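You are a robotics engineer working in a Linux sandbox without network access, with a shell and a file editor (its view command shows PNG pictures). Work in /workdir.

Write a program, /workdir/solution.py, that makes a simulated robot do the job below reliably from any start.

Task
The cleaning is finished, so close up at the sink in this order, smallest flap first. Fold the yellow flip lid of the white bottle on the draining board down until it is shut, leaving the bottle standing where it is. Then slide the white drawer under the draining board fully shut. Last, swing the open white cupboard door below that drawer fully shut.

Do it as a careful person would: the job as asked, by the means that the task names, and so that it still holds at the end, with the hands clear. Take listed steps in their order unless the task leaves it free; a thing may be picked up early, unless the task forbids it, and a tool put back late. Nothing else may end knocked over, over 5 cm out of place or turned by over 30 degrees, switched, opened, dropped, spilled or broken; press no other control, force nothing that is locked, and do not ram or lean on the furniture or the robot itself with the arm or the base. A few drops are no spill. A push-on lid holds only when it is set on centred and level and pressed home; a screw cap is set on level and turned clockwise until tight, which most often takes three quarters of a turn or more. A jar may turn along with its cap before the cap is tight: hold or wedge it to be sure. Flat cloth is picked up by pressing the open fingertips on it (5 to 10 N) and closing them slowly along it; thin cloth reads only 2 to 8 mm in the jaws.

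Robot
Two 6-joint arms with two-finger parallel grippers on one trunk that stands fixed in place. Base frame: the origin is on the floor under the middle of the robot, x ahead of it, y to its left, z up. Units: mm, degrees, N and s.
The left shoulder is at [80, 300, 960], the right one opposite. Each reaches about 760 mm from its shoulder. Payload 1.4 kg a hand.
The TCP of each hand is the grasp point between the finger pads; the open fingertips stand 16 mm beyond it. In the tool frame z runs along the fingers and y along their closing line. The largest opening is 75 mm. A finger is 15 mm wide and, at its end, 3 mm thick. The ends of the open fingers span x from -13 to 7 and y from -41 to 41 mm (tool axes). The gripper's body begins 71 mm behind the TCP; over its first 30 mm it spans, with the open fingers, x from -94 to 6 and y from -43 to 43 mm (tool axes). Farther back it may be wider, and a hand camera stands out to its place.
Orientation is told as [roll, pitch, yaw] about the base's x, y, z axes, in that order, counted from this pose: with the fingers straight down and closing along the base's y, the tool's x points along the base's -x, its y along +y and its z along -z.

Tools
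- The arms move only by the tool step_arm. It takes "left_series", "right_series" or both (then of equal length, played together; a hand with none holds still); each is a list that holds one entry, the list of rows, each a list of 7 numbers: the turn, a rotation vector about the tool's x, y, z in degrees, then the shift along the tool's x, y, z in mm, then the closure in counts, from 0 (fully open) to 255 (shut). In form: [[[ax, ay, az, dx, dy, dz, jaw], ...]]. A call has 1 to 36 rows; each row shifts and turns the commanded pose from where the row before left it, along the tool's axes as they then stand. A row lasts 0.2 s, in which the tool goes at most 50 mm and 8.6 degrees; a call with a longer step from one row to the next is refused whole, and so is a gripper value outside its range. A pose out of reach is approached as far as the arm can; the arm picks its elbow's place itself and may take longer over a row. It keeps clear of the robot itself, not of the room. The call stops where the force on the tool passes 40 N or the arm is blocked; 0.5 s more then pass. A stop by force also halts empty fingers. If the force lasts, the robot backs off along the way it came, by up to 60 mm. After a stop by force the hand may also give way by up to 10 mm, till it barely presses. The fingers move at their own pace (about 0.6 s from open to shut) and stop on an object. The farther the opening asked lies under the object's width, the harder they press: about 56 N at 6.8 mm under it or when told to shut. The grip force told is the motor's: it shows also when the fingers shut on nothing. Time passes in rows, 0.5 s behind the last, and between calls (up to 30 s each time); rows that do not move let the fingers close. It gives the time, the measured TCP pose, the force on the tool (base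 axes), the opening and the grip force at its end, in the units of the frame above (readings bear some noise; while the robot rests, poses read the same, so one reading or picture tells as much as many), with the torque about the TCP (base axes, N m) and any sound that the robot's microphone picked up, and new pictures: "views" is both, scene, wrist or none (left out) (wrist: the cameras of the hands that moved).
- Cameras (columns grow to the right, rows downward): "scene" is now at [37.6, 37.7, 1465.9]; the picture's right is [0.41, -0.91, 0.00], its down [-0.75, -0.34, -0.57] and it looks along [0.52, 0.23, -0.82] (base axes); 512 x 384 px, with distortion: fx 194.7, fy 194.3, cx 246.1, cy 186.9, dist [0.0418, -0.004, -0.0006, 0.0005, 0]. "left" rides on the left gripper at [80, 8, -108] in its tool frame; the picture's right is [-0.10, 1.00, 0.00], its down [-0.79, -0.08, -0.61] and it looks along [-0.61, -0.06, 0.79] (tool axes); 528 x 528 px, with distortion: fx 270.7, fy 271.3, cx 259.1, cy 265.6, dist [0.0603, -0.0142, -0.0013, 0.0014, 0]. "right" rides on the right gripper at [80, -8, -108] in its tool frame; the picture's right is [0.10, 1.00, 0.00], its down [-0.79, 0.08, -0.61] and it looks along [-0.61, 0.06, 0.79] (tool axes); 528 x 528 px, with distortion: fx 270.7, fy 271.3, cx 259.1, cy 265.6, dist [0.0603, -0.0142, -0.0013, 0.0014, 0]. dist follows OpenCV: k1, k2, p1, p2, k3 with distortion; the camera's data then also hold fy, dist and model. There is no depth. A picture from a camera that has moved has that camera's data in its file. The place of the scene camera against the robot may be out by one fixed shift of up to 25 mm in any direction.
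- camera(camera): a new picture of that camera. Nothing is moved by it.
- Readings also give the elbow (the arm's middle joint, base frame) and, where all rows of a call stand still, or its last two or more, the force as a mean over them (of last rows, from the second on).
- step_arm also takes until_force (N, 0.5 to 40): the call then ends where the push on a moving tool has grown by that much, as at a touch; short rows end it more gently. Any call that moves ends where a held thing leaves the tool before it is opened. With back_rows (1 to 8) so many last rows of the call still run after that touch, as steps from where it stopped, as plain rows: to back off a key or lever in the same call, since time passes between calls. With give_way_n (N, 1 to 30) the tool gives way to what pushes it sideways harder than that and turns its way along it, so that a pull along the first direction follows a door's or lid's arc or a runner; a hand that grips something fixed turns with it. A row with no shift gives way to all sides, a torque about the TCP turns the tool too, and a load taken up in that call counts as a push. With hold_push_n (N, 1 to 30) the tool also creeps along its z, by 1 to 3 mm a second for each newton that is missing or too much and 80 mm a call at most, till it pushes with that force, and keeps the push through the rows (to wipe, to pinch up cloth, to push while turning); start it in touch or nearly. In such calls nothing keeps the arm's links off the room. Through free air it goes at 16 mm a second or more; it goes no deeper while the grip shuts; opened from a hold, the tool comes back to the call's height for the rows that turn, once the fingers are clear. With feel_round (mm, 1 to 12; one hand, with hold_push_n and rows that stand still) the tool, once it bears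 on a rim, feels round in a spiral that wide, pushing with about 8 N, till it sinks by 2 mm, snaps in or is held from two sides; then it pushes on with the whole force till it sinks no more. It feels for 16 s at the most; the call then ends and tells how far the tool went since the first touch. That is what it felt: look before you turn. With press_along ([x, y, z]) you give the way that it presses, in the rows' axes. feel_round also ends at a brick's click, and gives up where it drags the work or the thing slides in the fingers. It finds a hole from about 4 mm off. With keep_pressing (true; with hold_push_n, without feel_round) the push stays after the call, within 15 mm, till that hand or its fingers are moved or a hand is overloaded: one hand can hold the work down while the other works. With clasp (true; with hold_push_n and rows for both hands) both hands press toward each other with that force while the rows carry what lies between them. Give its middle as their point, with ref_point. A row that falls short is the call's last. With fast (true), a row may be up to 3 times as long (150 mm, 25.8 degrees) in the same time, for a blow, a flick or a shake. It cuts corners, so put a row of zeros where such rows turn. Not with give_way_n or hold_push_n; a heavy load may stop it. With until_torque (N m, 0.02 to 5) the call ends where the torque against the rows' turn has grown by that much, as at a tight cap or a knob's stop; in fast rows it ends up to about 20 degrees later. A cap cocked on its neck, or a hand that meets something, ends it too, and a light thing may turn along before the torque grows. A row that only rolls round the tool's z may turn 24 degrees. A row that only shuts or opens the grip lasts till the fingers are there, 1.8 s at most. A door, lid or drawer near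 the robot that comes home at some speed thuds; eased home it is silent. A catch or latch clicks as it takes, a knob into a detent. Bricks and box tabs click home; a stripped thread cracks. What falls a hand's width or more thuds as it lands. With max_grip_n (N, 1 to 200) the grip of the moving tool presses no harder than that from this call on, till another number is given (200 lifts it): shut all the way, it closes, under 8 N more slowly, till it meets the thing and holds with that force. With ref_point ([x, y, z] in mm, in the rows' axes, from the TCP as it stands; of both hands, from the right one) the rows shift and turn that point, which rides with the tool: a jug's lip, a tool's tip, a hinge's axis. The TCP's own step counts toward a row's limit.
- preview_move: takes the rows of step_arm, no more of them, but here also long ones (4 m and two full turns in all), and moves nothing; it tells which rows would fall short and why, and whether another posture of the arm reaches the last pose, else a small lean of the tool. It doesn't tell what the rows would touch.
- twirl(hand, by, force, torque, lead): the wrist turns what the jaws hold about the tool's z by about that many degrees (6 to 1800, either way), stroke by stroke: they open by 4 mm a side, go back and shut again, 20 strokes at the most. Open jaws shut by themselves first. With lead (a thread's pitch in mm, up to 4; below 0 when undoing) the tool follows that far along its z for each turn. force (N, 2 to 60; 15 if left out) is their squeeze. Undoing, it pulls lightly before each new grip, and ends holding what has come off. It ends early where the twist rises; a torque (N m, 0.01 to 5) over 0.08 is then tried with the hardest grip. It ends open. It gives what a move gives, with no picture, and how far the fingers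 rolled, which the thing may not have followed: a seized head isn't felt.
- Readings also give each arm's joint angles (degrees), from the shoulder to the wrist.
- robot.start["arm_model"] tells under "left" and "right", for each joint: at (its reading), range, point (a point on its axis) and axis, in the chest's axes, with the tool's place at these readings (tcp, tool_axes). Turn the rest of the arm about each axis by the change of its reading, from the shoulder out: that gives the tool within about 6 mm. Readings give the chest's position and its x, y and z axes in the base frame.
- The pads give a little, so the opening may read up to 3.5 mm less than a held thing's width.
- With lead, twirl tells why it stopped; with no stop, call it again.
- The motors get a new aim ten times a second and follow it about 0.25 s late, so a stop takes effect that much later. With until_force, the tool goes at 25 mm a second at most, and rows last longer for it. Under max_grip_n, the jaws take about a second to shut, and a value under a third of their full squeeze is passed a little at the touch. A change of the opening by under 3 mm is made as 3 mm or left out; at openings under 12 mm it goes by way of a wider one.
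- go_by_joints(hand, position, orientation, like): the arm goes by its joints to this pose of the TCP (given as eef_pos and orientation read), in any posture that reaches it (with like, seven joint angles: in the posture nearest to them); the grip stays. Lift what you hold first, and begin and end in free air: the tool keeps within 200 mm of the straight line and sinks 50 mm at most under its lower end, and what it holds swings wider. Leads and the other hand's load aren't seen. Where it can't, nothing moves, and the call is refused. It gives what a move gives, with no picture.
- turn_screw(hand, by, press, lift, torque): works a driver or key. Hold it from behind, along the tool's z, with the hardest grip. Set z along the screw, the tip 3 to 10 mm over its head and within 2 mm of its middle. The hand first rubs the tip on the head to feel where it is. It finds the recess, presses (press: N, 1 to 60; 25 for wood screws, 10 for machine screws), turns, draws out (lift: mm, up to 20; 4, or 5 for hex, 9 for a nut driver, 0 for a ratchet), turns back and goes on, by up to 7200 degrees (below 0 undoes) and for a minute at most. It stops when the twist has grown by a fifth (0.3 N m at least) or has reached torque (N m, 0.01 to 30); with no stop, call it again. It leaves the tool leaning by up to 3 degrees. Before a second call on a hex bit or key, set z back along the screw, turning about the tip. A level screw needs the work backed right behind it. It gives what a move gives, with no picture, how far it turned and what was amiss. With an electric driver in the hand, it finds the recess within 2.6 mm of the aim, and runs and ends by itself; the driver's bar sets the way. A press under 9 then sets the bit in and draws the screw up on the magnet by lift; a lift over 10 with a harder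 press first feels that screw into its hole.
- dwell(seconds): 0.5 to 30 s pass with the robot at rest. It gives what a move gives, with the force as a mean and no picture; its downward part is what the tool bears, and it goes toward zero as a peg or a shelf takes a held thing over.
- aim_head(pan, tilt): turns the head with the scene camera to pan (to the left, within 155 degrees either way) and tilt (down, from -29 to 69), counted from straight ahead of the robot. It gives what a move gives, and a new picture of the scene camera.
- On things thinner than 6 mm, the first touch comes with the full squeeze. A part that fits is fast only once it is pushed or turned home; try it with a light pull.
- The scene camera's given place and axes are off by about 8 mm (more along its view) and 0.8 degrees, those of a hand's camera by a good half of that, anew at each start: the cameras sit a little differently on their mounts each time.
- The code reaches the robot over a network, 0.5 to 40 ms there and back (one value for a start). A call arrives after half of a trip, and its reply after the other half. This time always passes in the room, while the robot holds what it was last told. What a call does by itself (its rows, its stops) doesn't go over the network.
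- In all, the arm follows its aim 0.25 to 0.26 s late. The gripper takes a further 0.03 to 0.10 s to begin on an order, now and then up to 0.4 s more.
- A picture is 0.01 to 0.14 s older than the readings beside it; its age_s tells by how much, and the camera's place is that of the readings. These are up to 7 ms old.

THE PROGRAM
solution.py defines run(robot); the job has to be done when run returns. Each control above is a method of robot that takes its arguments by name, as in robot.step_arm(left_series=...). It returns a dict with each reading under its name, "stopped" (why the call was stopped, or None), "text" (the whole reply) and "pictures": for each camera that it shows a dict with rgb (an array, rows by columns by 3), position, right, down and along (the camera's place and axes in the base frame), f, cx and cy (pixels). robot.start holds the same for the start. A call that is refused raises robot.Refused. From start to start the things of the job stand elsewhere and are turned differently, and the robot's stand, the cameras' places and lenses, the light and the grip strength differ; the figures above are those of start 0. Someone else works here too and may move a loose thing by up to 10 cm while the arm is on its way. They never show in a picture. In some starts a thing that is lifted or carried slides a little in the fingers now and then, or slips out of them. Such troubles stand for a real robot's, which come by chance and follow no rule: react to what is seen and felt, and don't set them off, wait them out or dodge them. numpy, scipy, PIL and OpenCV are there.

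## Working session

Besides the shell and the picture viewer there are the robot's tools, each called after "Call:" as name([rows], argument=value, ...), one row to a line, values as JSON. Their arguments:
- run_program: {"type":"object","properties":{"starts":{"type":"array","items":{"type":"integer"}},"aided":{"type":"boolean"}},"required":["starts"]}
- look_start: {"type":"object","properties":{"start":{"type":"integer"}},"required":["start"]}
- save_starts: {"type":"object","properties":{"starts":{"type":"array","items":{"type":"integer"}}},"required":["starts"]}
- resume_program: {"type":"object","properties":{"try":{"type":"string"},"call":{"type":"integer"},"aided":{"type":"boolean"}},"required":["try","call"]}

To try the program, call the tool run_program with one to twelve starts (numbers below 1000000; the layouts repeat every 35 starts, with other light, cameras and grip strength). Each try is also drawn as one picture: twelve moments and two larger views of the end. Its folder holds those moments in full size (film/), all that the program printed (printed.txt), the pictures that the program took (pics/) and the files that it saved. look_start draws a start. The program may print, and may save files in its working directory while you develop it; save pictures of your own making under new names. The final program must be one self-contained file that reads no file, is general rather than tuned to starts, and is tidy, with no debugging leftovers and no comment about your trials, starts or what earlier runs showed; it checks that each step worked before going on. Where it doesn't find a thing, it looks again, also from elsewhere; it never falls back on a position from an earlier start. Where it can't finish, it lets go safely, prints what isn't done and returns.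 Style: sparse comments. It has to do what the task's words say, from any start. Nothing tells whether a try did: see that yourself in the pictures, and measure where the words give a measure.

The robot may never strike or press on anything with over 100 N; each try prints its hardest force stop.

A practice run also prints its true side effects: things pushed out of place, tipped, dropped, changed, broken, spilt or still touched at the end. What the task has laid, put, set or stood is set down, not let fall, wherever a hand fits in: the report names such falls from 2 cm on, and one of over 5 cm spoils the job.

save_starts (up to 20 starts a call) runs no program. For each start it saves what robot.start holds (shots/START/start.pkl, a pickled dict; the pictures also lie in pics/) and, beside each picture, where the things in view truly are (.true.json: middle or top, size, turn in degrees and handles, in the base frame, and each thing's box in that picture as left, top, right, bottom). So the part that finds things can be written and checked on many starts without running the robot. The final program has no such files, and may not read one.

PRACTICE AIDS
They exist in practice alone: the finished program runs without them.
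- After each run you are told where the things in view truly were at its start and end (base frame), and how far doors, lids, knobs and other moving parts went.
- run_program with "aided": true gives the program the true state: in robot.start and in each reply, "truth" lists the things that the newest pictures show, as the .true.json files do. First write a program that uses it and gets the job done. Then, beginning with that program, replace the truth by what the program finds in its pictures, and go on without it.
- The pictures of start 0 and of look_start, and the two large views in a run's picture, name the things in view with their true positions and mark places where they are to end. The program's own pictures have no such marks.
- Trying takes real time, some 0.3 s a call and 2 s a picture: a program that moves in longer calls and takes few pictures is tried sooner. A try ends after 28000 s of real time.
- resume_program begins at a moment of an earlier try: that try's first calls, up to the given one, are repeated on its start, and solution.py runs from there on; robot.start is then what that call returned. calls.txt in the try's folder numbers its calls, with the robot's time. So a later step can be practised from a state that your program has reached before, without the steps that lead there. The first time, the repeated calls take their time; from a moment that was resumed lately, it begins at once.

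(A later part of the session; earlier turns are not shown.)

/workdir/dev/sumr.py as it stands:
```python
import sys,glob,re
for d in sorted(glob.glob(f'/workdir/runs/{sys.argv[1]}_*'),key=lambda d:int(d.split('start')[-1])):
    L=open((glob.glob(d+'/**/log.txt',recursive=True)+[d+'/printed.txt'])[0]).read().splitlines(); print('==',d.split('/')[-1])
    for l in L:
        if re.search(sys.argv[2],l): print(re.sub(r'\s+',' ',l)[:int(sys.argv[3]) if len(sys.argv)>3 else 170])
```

Call:
run_program(starts=[38,35,50,51,52,53,54,55,56,57,58,60], aided=true)

```text
start 38: the program ran to its end; ended at 105 s after 53 calls; force stops 0; side effects: none; picture: runs/021_start38/film.png
truly, at the start (base frame, mm): cream cleaner flip lid middle [538.0, 480.0, 1085.0], turned to 100.0 degrees (shut 0.0, open 150.0); sink drawer middle [578.0, 384.0, 734.0], slid to 60.0 (shut 0.0, open 334.0); sink left door middle [457.0, 275.0, 390.0], turned to 20.0 degrees (shut 0.0, open 95.0); sink plug middle [433.0, 408.0, 719.0], turned -135.0 degrees; cream cleaner middle [519.0, 499.0, 962.0], turned -135.0 degrees; dish brush middle [695.0, 359.0, 724.0], turned -135.0 degrees; glass cleaner trigger middle [570.0, 630.0, 1016.0], turned to -0.0 degrees (shut 0.0, open 22.0); glass cleaner middle [595.0, 648.0, 961.0], turned -55.0 degrees; bike cleaner middle [698.0, 573.0, 1001.0], turned -55.0 degrees; bike cleaner trigger middle [673.0, 556.0, 1096.0], turned to -0.0 degrees (shut 0.0, open 22.0)
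truly, at the end (base frame, mm): cream cleaner flip lid middle [519.0, 499.0, 1069.0], turned to -0.0 degrees (shut 0.0, open 150.0); sink drawer middle [620.0, 426.0, 734.0], slid to 0.0 (shut 0.0, open 334.0); sink left door middle [513.0, 318.0, 390.0], turned to 0.0 degrees (shut 0.0, open 95.0); cream cleaner middle [519.0, 499.0, 962.0], turned -135.0 degrees; descaler spray trigger middle [168.0, 856.0, 1062.0], turned to -0.0 degrees (shut 0.0, open 22.0); descaler spray middle [193.0, 873.0, 1000.0], turned -55.0 degrees; dresser right drawer middle [273.0, 781.0, 750.0], slid to 0.0 (shut 0.0, open 322.0); glass cleaner trigger middle [570.0, 630.0, 1016.0], turned to -0.0 degrees (shut 0.0, open 22.0)
truly, parts that move: cream cleaner flip lid turns from 0 (shut) to 150 (open) degrees: 100 at the start, -0 to 100 on the way, -0 at the end; sink drawer slides from 0 (shut) to 334 (open) mm: 60 at the start, -0 to 60 on the way, 0 at the end; sink left door turns from 0 (shut) to 95 (open) degrees: 20 at the start, 0 to 20 on the way, 0 at the end; glass cleaner trigger turns from 0 (shut) to 22 (open) degrees: -0 at the start, -0 to -0 on the way, -0 at the end; bike cleaner trigger turns from 0 (shut) to 22 (open) degrees: -0 at the start, -0 to -0 on the way, -0 at the end; descaler spray trigger turns from 0 (shut) to 22 (open) degrees: -0 at the start, -0 to -0 on the way, -0 at the end; dresser right drawer slides from 0 (shut) to 322 (open) mm: 0 at the start, 0 to 0 on the way, 0 at the end; chain oil button slides from 0 (shut) to 4 (open) mm: -0 at the start, -0 to -0 on the way, -0 at the end
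The lid, the drawer and the door are shut.

start 35: the program ran to its end; ended at 109 s after 58 calls; force stops 0; side effects: none; picture: runs/021_start35/film.png
truly, at the start (base frame, mm): cream cleaner flip lid middle [528.0, 348.0, 1085.0], turned to 100.0 degrees (shut 0.0, open 150.0); sink drawer middle [578.0, 313.0, 734.0], slid to 60.0 (shut 0.0, open 334.0); sink left door middle [457.0, 204.0, 390.0], turned to 20.0 degrees (shut 0.0, open 95.0); sink plug middle [433.0, 338.0, 719.0], turned -135.0 degrees; cream cleaner middle [509.0, 368.0, 962.0], turned -135.0 degrees; glass cleaner trigger middle [560.0, 499.0, 1016.0], turned to -0.0 degrees (shut 0.0, open 22.0); glass cleaner middle [585.0, 516.0, 961.0], turned -55.0 degrees; dish brush middle [695.0, 288.0, 724.0], turned -135.0 degrees; bike cleaner middle [688.0, 442.0, 1001.0], turned -55.0 degrees; dresser right drawer middle [273.0, 710.0, 750.0], slid to 0.0 (shut 0.0, open 322.0); bike cleaner trigger middle [663.0, 424.0, 1096.0], turned to -0.0 degrees (shut 0.0, open 22.0)
truly, at the end (base frame, mm): cream cleaner flip lid middle [509.0, 368.0, 1069.0], turned to -0.0 degrees (shut 0.0, open 150.0); sink drawer middle [620.0, 355.0, 734.0], slid to 0.0 (shut 0.0, open 334.0); sink left door middle [513.0, 247.0, 390.0], turned to 0.0 degrees (shut 0.0, open 95.0); dresser right drawer middle [273.0, 710.0, 750.0], slid to 0.0 (shut 0.0, open 322.0); cream cleaner middle [509.0, 368.0, 962.0], turned -135.0 degrees; glass cleaner trigger middle [560.0, 499.0, 1016.0], turned to -0.0 degrees (shut 0.0, open 22.0); glass cleaner middle [585.0, 516.0, 961.0], turned -55.0 degrees; steel pot lid middle [513.0, 760.0, 911.0], turned -135.0 degrees
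truly, parts that move: cream cleaner flip lid turns from 0 (shut) to 150 (open) degrees: 100 at the start, -0 to 100 on the way, -0 at the end; sink drawer slides from 0 (shut) to 334 (open) mm: 60 at the start, -0 to 60 on the way, 0 at the end; sink left door turns from 0 (shut) to 95 (open) degrees: 20 at the start, 0 to 20 on the way, 0 at the end; glass cleaner trigger turns from 0 (shut) to 22 (open) degrees: -0 at the start, -0 to -0 on the way, -0 at the end; dresser right drawer slides from 0 (shut) to 322 (open) mm: 0 at the start, 0 to 0 on the way, 0 at the end; bike cleaner trigger turns from 0 (shut) to 22 (open) degrees: -0 at the start, -0 to -0 on the way, -0 at the end; chain oil button slides from 0 (shut) to 4 (open) mm: -0 at the start, -0 to -0 on the way, -0 at the end; sink middle door turns from 0 (shut) to 95 (open) degrees: 0 at the start, 0 to 0 on the way, 0 at the end
The lid, the drawer and the door are shut.

start 50: the program ran to its end; ended at 106 s after 53 calls; force stops 0; side effects: none; picture: runs/021_start50/film.png
truly, at the start (base frame, mm): cream cleaner flip lid middle [675.0, 123.0, 1085.0], turned to 100.0 degrees (shut 0.0, open 150.0); sink drawer middle [680.0, 63.0, 734.0], slid to 60.0 (shut 0.0, open 334.0); sink left door middle [518.0, 71.0, 390.0], turned to 20.0 degrees (shut 0.0, open 95.0); cream cleaner middle [675.0, 150.0, 962.0], turned -180.0 degrees; nail brush middle [745.0, 163.0, 721.0], turned -90.0 degrees; glass cleaner trigger middle [804.0, 206.0, 1016.0], turned to -0.0 degrees (shut 0.0, open 22.0); dish brush middle [745.0, -38.0, 724.0], turned -180.0 degrees
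truly, at the end (base frame, mm): cream cleaner flip lid middle [675.0, 150.0, 1069.0], turned to -0.0 degrees (shut 0.0, open 150.0); sink drawer middle [740.0, 63.0, 734.0], slid to 0.0 (shut 0.0, open 334.0); sink left door middle [587.0, 62.0, 390.0], turned to 0.0 degrees (shut 0.0, open 95.0)
truly, parts that move: cream cleaner flip lid turns from 0 (shut) to 150 (open) degrees: 100 at the start, -0 to 100 on the way, -0 at the end; sink drawer slides from 0 (shut) to 334 (open) mm: 60 at the start, -0 to 60 on the way, 0 at the end; sink left door turns from 0 (shut) to 95 (open) degrees: 20 at the start, 0 to 20 on the way, 0 at the end; glass cleaner trigger turns from 0 (shut) to 22 (open) degrees: -0 at the start, -0 to -0 on the way, -0 at the end; bike cleaner trigger turns from 0 (shut) to 22 (open) degrees: -0 at the start, -0 to -0 on the way, -0 at the end; chain oil button slides from 0 (shut) to 4 (open) mm: -0 at the start, -0 to -0 on the way, -0 at the end; sink middle door turns from 0 (shut) to 95 (open) degrees: 0 at the start, 0 to 0 on the way, 0 at the end
The lid, the drawer and the door are shut.

start 51: the program ran to its end; ended at 117 s after 62 calls; force stops 0; side effects: none; picture: runs/021_start51/film.png
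truly, at the start (base frame, mm): cream cleaner flip lid middle [583.0, 474.0, 1085.0], turned to 100.0 degrees (shut 0.0, open 150.0); sink drawer middle [578.0, 384.0, 734.0], slid to 60.0 (shut 0.0, open 334.0); sink left door middle [457.0, 275.0, 390.0], turned to 20.0 degrees (shut 0.0, open 95.0); sink plug middle [433.0, 408.0, 719.0], turned -135.0 degrees; cream cleaner middle [564.0, 493.0, 962.0], turned -135.0 degrees; dish brush middle [695.0, 359.0, 724.0], turned -135.0 degrees; glass cleaner trigger middle [615.0, 624.0, 1016.0], turned to -0.0 degrees (shut 0.0, open 22.0); glass cleaner middle [640.0, 641.0, 961.0], turned -55.0 degrees
truly, at the end (base frame, mm): cream cleaner flip lid middle [563.0, 493.0, 1069.0], turned to -0.0 degrees (shut 0.0, open 150.0); sink drawer middle [620.0, 426.0, 734.0], slid to -0.0 (shut 0.0, open 334.0); sink left door middle [513.0, 318.0, 390.0], turned to 0.0 degrees (shut 0.0, open 95.0); dresser right drawer middle [273.0, 781.0, 750.0], slid to 0.0 (shut 0.0, open 322.0); cream cleaner middle [564.0, 493.0, 962.0], turned -135.0 degrees
truly, parts that move: cream cleaner flip lid turns from 0 (shut) to 150 (open) degrees: 100 at the start, -0 to 100 on the way, -0 at the end; sink drawer slides from 0 (shut) to 334 (open) mm: 60 at the start, -0 to 60 on the way, -0 at the end; sink left door turns from 0 (shut) to 95 (open) degrees: 20 at the start, 0 to 20 on the way, 0 at the end; glass cleaner trigger turns from 0 (shut) to 22 (open) degrees: -0 at the start, -0 to -0 on the way, -0 at the end; dresser right drawer slides from 0 (shut) to 322 (open) mm: 0 at the start, 0 to 0 on the way, 0 at the end; bike cleaner trigger turns from 0 (shut) to 22 (open) degrees: -0 at the start, -0 to -0 on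 the way, -0 at the end; chain oil button slides from 0 (shut) to 4 (open) mm: -0 at the start, -0 to -0 on the way, -0 at the end; sink middle door turns from 0 (shut) to 95 (open) degrees: 0 at the start, 0 to 0 on the way, 0 at the end
The lid, the drawer and the door are shut.

start 52: the program ran to its end; ended at 119 s after 62 calls; force stops 0; side effects: none; picture: runs/021_start52/film.png
truly, at the start (base frame, mm): cream cleaner flip lid middle [720.0, 90.0, 1085.0], turned to 100.0 degrees (shut 0.0, open 150.0); sink drawer middle [680.0, 63.0, 734.0], slid to 60.0 (shut 0.0, open 334.0); sink left door middle [518.0, 71.0, 390.0], turned to 20.0 degrees (shut 0.0, open 95.0); cream cleaner middle [720.0, 117.0, 962.0], turned -180.0 degrees; nail brush middle [745.0, 163.0, 721.0], turned -90.0 degrees; dish brush middle [745.0, -38.0, 724.0], turned -180.0 degrees
truly, at the end (base frame, mm): cream cleaner flip lid middle [720.0, 117.0, 1069.0], turned to -0.0 degrees (shut 0.0, open 150.0); sink drawer middle [740.0, 63.0, 734.0], slid to 0.0 (shut 0.0, open 334.0); sink left door middle [587.0, 62.0, 390.0], turned to -0.0 degrees (shut 0.0, open 95.0)
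truly, parts that move: cream cleaner flip lid turns from 0 (shut) to 150 (open) degrees: 100 at the start, -0 to 100 on the way, -0 at the end; sink drawer slides from 0 (shut) to 334 (open) mm: 60 at the start, 0 to 60 on the way, 0 at the end; sink left door turns from 0 (shut) to 95 (open) degrees: 20 at the start, 0 to 20 on the way, -0 at the end; bike cleaner trigger turns from 0 (shut) to 22 (open) degrees: -0 at the start, -0 to -0 on the way, -0 at the end; glass cleaner trigger turns from 0 (shut) to 22 (open) degrees: -0 at the start, -0 to -0 on the way, -0 at the end; chain oil button slides from 0 (shut) to 4 (open) mm: -0 at the start, -0 to -0 on the way, -0 at the end; sink middle door turns from 0 (shut) to 95 (open) degrees: 0 at the start, 0 to 0 on the way, 0 at the end
The lid, the drawer and the door are shut.

start 53: the program ran to its end; ended at 107 s after 56 calls; force stops 0; side effects: none; picture: runs/021_start53/film.png
truly, at the start (base frame, mm): cream cleaner flip lid middle [611.0, 431.0, 1085.0], turned to 100.0 degrees (shut 0.0, open 150.0); sink drawer middle [578.0, 313.0, 734.0], slid to 60.0 (shut 0.0, open 334.0); sink left door middle [457.0, 204.0, 390.0], turned to 20.0 degrees (shut 0.0, open 95.0); sink plug middle [433.0, 338.0, 719.0], turned -135.0 degrees; cream cleaner middle [592.0, 450.0, 962.0], turned -135.0 degrees; dish brush middle [695.0, 288.0, 724.0], turned -135.0 degrees; glass cleaner trigger middle [643.0, 581.0, 1016.0], turned to -0.0 degrees (shut 0.0, open 22.0); glass cleaner middle [668.0, 599.0, 961.0], turned -55.0 degrees; dresser right drawer middle [273.0, 710.0, 750.0], slid to 0.0 (shut 0.0, open 322.0); bike cleaner middle [770.0, 524.0, 1001.0], turned -55.0 degrees
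truly, at the end (base frame, mm): cream cleaner flip lid middle [592.0, 451.0, 1069.0], turned to -0.0 degrees (shut 0.0, open 150.0); sink drawer middle [620.0, 355.0, 734.0], slid to 0.0 (shut 0.0, open 334.0); sink left door middle [513.0, 247.0, 390.0], turned to 0.0 degrees (shut 0.0, open 95.0); dresser right drawer middle [273.0, 710.0, 750.0], slid to 0.0 (shut 0.0, open 322.0); cream cleaner middle [592.0, 450.0, 962.0], turned -135.0 degrees
truly, parts that move: cream cleaner flip lid turns from 0 (shut) to 150 (open) degrees: 100 at the start, -0 to 100 on the way, -0 at the end; sink drawer slides from 0 (shut) to 334 (open) mm: 60 at the start, -0 to 60 on the way, 0 at the end; sink left door turns from 0 (shut) to 95 (open) degrees: 20 at the start, 0 to 20 on the way, 0 at the end; glass cleaner trigger turns from 0 (shut) to 22 (open) degrees: -0 at the start, -0 to -0 on the way, -0 at the end; dresser right drawer slides from 0 (shut) to 322 (open) mm: 0 at the start, 0 to 0 on the way, 0 at the end; bike cleaner trigger turns from 0 (shut) to 22 (open) degrees: -0 at the start, -0 to -0 on the way, -0 at the end; chain oil button slides from 0 (shut) to 4 (open) mm: -0 at the start, -0 to -0 on the way, -0 at the end; sink middle door turns from 0 (shut) to 95 (open) degrees: 0 at the start, 0 to 0 on the way, 0 at the end
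The lid, the drawer and the door are shut.

start 54: the program ran to its end; ended at 103 s after 52 calls; force stops 0; side effects: none; picture: runs/021_start54/film.png
truly, at the start (base frame, mm): cream cleaner flip lid middle [696.0, -98.0, 1085.0], turned to 100.0 degrees (shut 0.0, open 150.0); sink drawer middle [666.0, -154.0, 734.0], slid to 60.0 (shut 0.0, open 334.0); sink left door middle [558.0, -33.0, 390.0], turned to 20.0 degrees (shut 0.0, open 95.0); dish brush middle [642.0, -270.0, 724.0], turned 135.0 degrees; cream cleaner middle [715.0, -78.0, 962.0], turned 135.0 degrees; bike cleaner middle [789.0, -257.0, 1001.0], turned -145.0 degrees; chain oil middle [781.0, -435.0, 970.0], turned -145.0 degrees; sink middle door middle [314.0, -375.0, 467.0], turned to 0.0 degrees (shut 0.0, open 95.0); bike cleaner trigger middle [771.0, -232.0, 1096.0], turned to -0.0 degrees (shut 0.0, open 22.0); sink plug middle [691.0, -9.0, 719.0], turned 135.0 degrees
truly, at the end (base frame, mm): cream cleaner flip lid middle [715.0, -78.0, 1069.0], turned to -0.0 degrees (shut 0.0, open 150.0); sink drawer middle [709.0, -196.0, 734.0], slid to 0.0 (shut 0.0, open 334.0); sink left door middle [600.0, -89.0, 390.0], turned to 0.0 degrees (shut 0.0, open 95.0); tap spout middle [394.0, -784.0, 1055.0], turned to 0.0 degrees (shut -65.0, open 15.0); hot tap middle [502.0, -762.0, 915.0], turned to -0.0 degrees (shut 0.0, open 120.0); cold tap middle [416.0, -848.0, 915.0], turned to 0.0 degrees (shut 0.0, open 120.0)
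truly, parts that move: cream cleaner flip lid turns from 0 (shut) to 150 (open) degrees: 100 at the start, -0 to 100 on the way, -0 at the end; sink drawer slides from 0 (shut) to 334 (open) mm: 60 at the start, -0 to 60 on the way, 0 at the end; sink left door turns from 0 (shut) to 95 (open) degrees: 20 at the start, -0 to 20 on the way, 0 at the end; sink middle door turns from 0 (shut) to 95 (open) degrees: 0 at the start, 0 to 0 on the way, 0 at the end; bike cleaner trigger turns from 0 (shut) to 22 (open) degrees: -0 at the start, -0 to -0 on the way, -0 at the end; tap spout turns from -65 (shut) to 15 (open) degrees: 0 at the start, 0 to 0 on the way, 0 at the end; cold tap turns from 0 (shut) to 120 (open) degrees: 0 at the start, 0 to 0 on the way, 0 at the end; hot tap turns from 0 (shut) to 120 (open) degrees: -0 at the start, -0 to -0 on the way, -0 at the end
The lid, the drawer and the door are shut.

start 55: the program ran to its end; ended at 101 s after 53 calls; force stops 0; side effects: none; picture: runs/021_start55/film.png
truly, at the start (base frame, mm): cream cleaner flip lid middle [670.0, 131.0, 1085.0], turned to 100.0 degrees (shut 0.0, open 150.0); sink drawer middle [630.0, 113.0, 734.0], slid to 60.0 (shut 0.0, open 334.0); sink left door middle [468.0, 121.0, 390.0], turned to 20.0 degrees (shut 0.0, open 95.0); cream cleaner middle [670.0, 158.0, 962.0], turned -180.0 degrees; dish brush middle [695.0, 12.0, 724.0], turned -180.0 degrees; glass cleaner trigger middle [799.0, 214.0, 1016.0], turned to -0.0 degrees (shut 0.0, open 22.0); sink middle door middle [537.0, -293.0, 467.0], turned to 0.0 degrees (shut 0.0, open 95.0)
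truly, at the end (base frame, mm): cream cleaner flip lid middle [670.0, 158.0, 1069.0], turned to -0.0 degrees (shut 0.0, open 150.0); sink drawer middle [690.0, 113.0, 734.0], slid to 0.0 (shut 0.0, open 334.0); sink left door middle [537.0, 112.0, 390.0], turned to 0.0 degrees (shut 0.0, open 95.0)
truly, parts that move: cream cleaner flip lid turns from 0 (shut) to 150 (open) degrees: 100 at the start, -0 to 100 on the way, -0 at the end; sink drawer slides from 0 (shut) to 334 (open) mm: 60 at the start, -0 to 60 on the way, 0 at the end; sink left door turns from 0 (shut) to 95 (open) degrees: 20 at the start, 0 to 20 on the way, 0 at the end; glass cleaner trigger turns from 0 (shut) to 22 (open) degrees: -0 at the start, -0 to -0 on the way, -0 at the end; sink middle door turns from 0 (shut) to 95 (open) degrees: 0 at the start, 0 to 0 on the way, 0 at the end; bike cleaner trigger turns from 0 (shut) to 22 (open) degrees: -0 at the start, -0 to -0 on the way, -0 at the end; chain oil button slides from 0 (shut) to 4 (open) mm: -0 at the start, -0 to -0 on the way, -0 at the end
The lid, the drawer and the door are shut.

start 56: the program ran to its end; ended at 101 s after 56 calls; force stops 0; side effects: none; picture: runs/021_start56/film.png
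truly, at the start (base frame, mm): cream cleaner flip lid middle [620.0, 511.0, 1085.0], turned to 100.0 degrees (shut 0.0, open 150.0); sink drawer middle [578.0, 384.0, 734.0], slid to 60.0 (shut 0.0, open 334.0); sink left door middle [457.0, 275.0, 390.0], turned to 20.0 degrees (shut 0.0, open 95.0); sink plug middle [433.0, 408.0, 719.0], turned -135.0 degrees; cream cleaner middle [601.0, 530.0, 962.0], turned -135.0 degrees; dish brush middle [695.0, 359.0, 724.0], turned -135.0 degrees
truly, at the end (base frame, mm): cream cleaner flip lid middle [601.0, 531.0, 1069.0], turned to -0.0 degrees (shut 0.0, open 150.0); sink drawer middle [620.0, 426.0, 734.0], slid to 0.0 (shut 0.0, open 334.0); sink left door middle [513.0, 318.0, 390.0], turned to 0.0 degrees (shut 0.0, open 95.0); dresser right drawer middle [273.0, 781.0, 750.0], slid to 0.0 (shut 0.0, open 322.0); cream cleaner middle [601.0, 530.0, 962.0], turned -135.0 degrees
truly, parts that move: cream cleaner flip lid turns from 0 (shut) to 150 (open) degrees: 100 at the start, -0 to 100 on the way, -0 at the end; sink drawer slides from 0 (shut) to 334 (open) mm: 60 at the start, -0 to 60 on the way, 0 at the end; sink left door turns from 0 (shut) to 95 (open) degrees: 20 at the start, 0 to 20 on the way, 0 at the end; dresser right drawer slides from 0 (shut) to 322 (open) mm: 0 at the start, 0 to 0 on the way, 0 at the end; bike cleaner trigger turns from 0 (shut) to 22 (open) degrees: -0 at the start, -0 to -0 on the way, -0 at the end; glass cleaner trigger turns from 0 (shut) to 22 (open) degrees: -0 at the start, -0 to -0 on the way, -0 at the end; chain oil button slides from 0 (shut) to 4 (open) mm: -0 at the start, -0 to -0 on the way, -0 at the end; sink middle door turns from 0 (shut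) to 95 (open) degrees: 0 at the start, 0 to 0 on the way, 0 at the end
The lid, the drawer and the door are shut.

start 57: the program ran to its end; ended at 110 s after 58 calls; force stops 0; side effects: none; picture: runs/021_start57/film.png
truly, at the start (base frame, mm): cream cleaner flip lid middle [593.0, 413.0, 1085.0], turned to 100.0 degrees (shut 0.0, open 150.0); sink drawer middle [578.0, 313.0, 734.0], slid to 60.0 (shut 0.0, open 334.0); sink left door middle [457.0, 204.0, 390.0], turned to 20.0 degrees (shut 0.0, open 95.0); sink plug middle [433.0, 338.0, 719.0], turned -135.0 degrees; cream cleaner middle [574.0, 433.0, 962.0], turned -135.0 degrees; dish brush middle [695.0, 288.0, 724.0], turned -135.0 degrees; glass cleaner trigger middle [625.0, 564.0, 1016.0], turned to -0.0 degrees (shut 0.0, open 22.0); glass cleaner middle [650.0, 581.0, 961.0], turned -55.0 degrees; bike cleaner middle [753.0, 507.0, 1001.0], turned -55.0 degrees; bike cleaner trigger middle [728.0, 489.0, 1096.0], turned to -0.0 degrees (shut 0.0, open 22.0); dresser right drawer middle [273.0, 710.0, 750.0], slid to 0.0 (shut 0.0, open 322.0)
truly, at the end (base frame, mm): cream cleaner flip lid middle [574.0, 433.0, 1069.0], turned to -0.0 degrees (shut 0.0, open 150.0); sink drawer middle [620.0, 355.0, 734.0], slid to 0.0 (shut 0.0, open 334.0); sink left door middle [513.0, 247.0, 390.0], turned to 0.0 degrees (shut 0.0, open 95.0); descaler spray middle [193.0, 802.0, 1000.0], turned -55.0 degrees; dresser right drawer middle [273.0, 710.0, 750.0], slid to 0.0 (shut 0.0, open 322.0); cream cleaner middle [574.0, 433.0, 962.0], turned -135.0 degrees; steel pot lid middle [513.0, 760.0, 911.0], turned -135.0 degrees
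truly, parts that move: cream cleaner flip lid turns from 0 (shut) to 150 (open) degrees: 100 at the start, -0 to 100 on the way, -0 at the end; sink drawer slides from 0 (shut) to 334 (open) mm: 60 at the start, -0 to 60 on the way, 0 at the end; sink left door turns from 0 (shut) to 95 (open) degrees: 20 at the start, 0 to 20 on the way, 0 at the end; glass cleaner trigger turns from 0 (shut) to 22 (open) degrees: -0 at the start, -0 to -0 on the way, -0 at the end; bike cleaner trigger turns from 0 (shut) to 22 (open) degrees: -0 at the start, -0 to -0 on the way, -0 at the end; dresser right drawer slides from 0 (shut) to 322 (open) mm: 0 at the start, 0 to 0 on the way, 0 at the end; descaler spray trigger turns from 0 (shut) to 22 (open) degrees: -0 at the start, -0 to -0 on the way, -0 at the end; chain oil button slides from 0 (shut) to 4 (open) mm: -0 at the start, -0 to -0 on the way, -0 at the end
The lid, the drawer and the door are shut.

start 58: the program ran to its end; ended at 120 s after 60 calls; force stops 0; side effects: none; picture: runs/021_start58/film.png
truly, at the start (base frame, mm): cream cleaner flip lid middle [720.0, -13.0, 1085.0], turned to 100.0 degrees (shut 0.0, open 150.0); sink drawer middle [680.0, -37.0, 734.0], slid to 60.0 (shut 0.0, open 334.0); sink left door middle [518.0, -29.0, 390.0], turned to 20.0 degrees (shut 0.0, open 95.0); dish brush middle [745.0, -138.0, 724.0], turned -180.0 degrees; dresser right drawer middle [745.0, 459.0, 750.0], slid to 0.0 (shut 0.0, open 322.0); cream cleaner middle [720.0, 14.0, 962.0], turned -180.0 degrees
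truly, at the end (base frame, mm): cream cleaner flip lid middle [720.0, 14.0, 1069.0], turned to -0.0 degrees (shut 0.0, open 150.0); sink drawer middle [740.0, -37.0, 734.0], slid to 0.0 (shut 0.0, open 334.0); sink left door middle [587.0, -38.0, 390.0], turned to 0.0 degrees (shut 0.0, open 95.0)
truly, parts that move: cream cleaner flip lid turns from 0 (shut) to 150 (open) degrees: 100 at the start, -0 to 100 on the way, -0 at the end; sink drawer slides from 0 (shut) to 334 (open) mm: 60 at the start, -0 to 60 on the way, 0 at the end; sink left door turns from 0 (shut) to 95 (open) degrees: 20 at the start, 0 to 20 on the way, 0 at the end; dresser right drawer slides from 0 (shut) to 322 (open) mm: 0 at the start, 0 to 0 on the way, 0 at the end; bike cleaner trigger turns from 0 (shut) to 22 (open) degrees: -0 at the start, -0 to -0 on the way, -0 at the end; glass cleaner trigger turns from 0 (shut) to 22 (open) degrees: -0 at the start, -0 to -0 on the way, -0 at the end; chain oil button slides from 0 (shut) to 4 (open) mm: -0 at the start, -0 to -0 on the way, -0 at the end; sink middle door turns from 0 (shut) to 95 (open) degrees: 0 at the start, 0 to 0 on the way, 0 at the end
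The lid, the drawer and the door are shut.

start 60: the program ran to its end; ended at 125 s after 67 calls; force stops 0; side effects: none; picture: runs/021_start60/film.png
truly, at the start (base frame, mm): cream cleaner flip lid middle [773.0, 223.0, 1085.0], turned to 100.0 degrees (shut 0.0, open 150.0); sink drawer middle [780.0, 163.0, 734.0], slid to 60.0 (shut 0.0, open 334.0); sink left door middle [618.0, 171.0, 390.0], turned to 20.0 degrees (shut 0.0, open 95.0); cream cleaner middle [773.0, 250.0, 962.0], turned -180.0 degrees
truly, at the end (base frame, mm): cream cleaner flip lid middle [772.0, 250.0, 1069.0], turned to -0.0 degrees (shut 0.0, open 150.0); sink drawer middle [840.0, 163.0, 734.0], slid to 0.0 (shut 0.0, open 334.0); sink left door middle [687.0, 162.0, 390.0], turned to -0.0 degrees (shut 0.0, open 95.0)
truly, parts that move: cream cleaner flip lid turns from 0 (shut) to 150 (open) degrees: 100 at the start, -0 to 100 on the way, -0 at the end; sink drawer slides from 0 (shut) to 334 (open) mm: 60 at the start, 0 to 60 on the way, 0 at the end; sink left door turns from 0 (shut) to 95 (open) degrees: 20 at the start, 0 to 20 on the way, -0 at the end; bike cleaner trigger turns from 0 (shut) to 22 (open) degrees: -0 at the start, -0 to -0 on the way, -0 at the end; glass cleaner trigger turns from 0 (shut) to 22 (open) degrees: -0 at the start, -0 to -0 on the way, -0 at the end; chain oil button slides from 0 (shut) to 4 (open) mm: -0 at the start, -0 to -0 on the way, -0 at the end; sink middle door turns from 0 (shut) to 95 (open) degrees: 0 at the start, 0 to 0 on the way, 0 at the end
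The lid, the drawer and the door are shut.
```

```bash
cd /workdir; python dev/sumr.py '021' 'Setback|^plan|^press|step|refused|^unit None' 70 | awk '/==/{if(l)print n,l; n=$2; l=""; next} {l=l" | "$0}END{print n,l}' | sed 's/plan //g; s/slant //g; s/\.0 / /g; s/press /p/g' | cut -c1-330
```

```text
021_start35  | left -100 dip 12 0 | left -80 dip 12 0 | left -95 dip 12 0 | p8 [11.8 0. 13.9] | p12 click [11.6 0.8 11.6] |  step 2 stopped in row 2 (right hand): the force on the tool changed b
021_start38  | left -80 dip 12 0 | left -80 dip 12 0 | p8 click [13.1 -1.6 10.7]
021_start50  | left -80 dip 12 0 | left -80 dip 12 0 | p8 click [13.5 -2.5 11. ] |  step 2 stopped in row 2 (left hand): the force on the tool changed by
021_start51  | left -80 dip 12 0 | left -80 dip 12 0 | p8 [11.9 0.2 13.2] | p12 [10.5 -0.1 13.5] | p16 [12.3 -0.8 14.1] | p20 click [14. -0.9 10.9]
021_start52  | left -80 dip 12 0 | left -100 dip 12 0 | p8 [11.2 -1.7 13.5] | p12 [12.7 -1.9 12.7] | p16 click [11.5 -1. 10. ] |  step 2 stopped in row 2 (left hand): the force on the tool changed by
021_start53  | left -80 dip 12 0 | left -80 dip 12 0 | p8 [13.7 -1.8 13.5] | p12 click [14.2 -2. 11.3]
021_start54  | right -60 dip 12 0 | right -70 dip 12 0 | p8 click [12.2 -1.5 9.2] |  step 2 stopped in row 2 (left hand): the force on the tool changed by
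021_start55  | left -80 dip 12 0 | left -80 dip 12 0 | p8 click [10.6 -2.7 12.5]
021_start56  | left -80 dip 12 0 | left -80 dip 12 0 | p8 [11. -2.8 13.4] | p12 click [12.4 -3.5 11.8]
021_start57  | left -80 dip 12 0 | left -85 dip 12 0 | p8 [11.9 -2.4 14.9] | p12 [10. -2.2 15.3] | p16 click [12. -3.2 13.2] |  step 2 stopped in row 2 (right hand): the force on the tool changed b
021_start58  | right -80 dip 12 0 | right -80 dip 12 0 | p8 [12.8 -1.7 15.3] | p12 [11.5 -1.5 14.5] | p16 click [11.3 -1. 11.9] |  step 2 stopped in row 2 (right hand): the force on the tool changed b
021_start60  | left -90 dip 12 0 | left -95 dip 12 0 | p8 [13.7 -0.8 13.8] | p12 [13. 0.2 13.6] | p16 [15.1 0.7 14.6] | p20 [15.3 -0.2 14.2] |  step 25 stopped in row 16 (left hand): the arm was blocked (hand on s | p24 click [14.2 -4.6 10.6] |  step 2 stopped in row 2 (left hand): the force on the tool changed by |  step 2 stop
```

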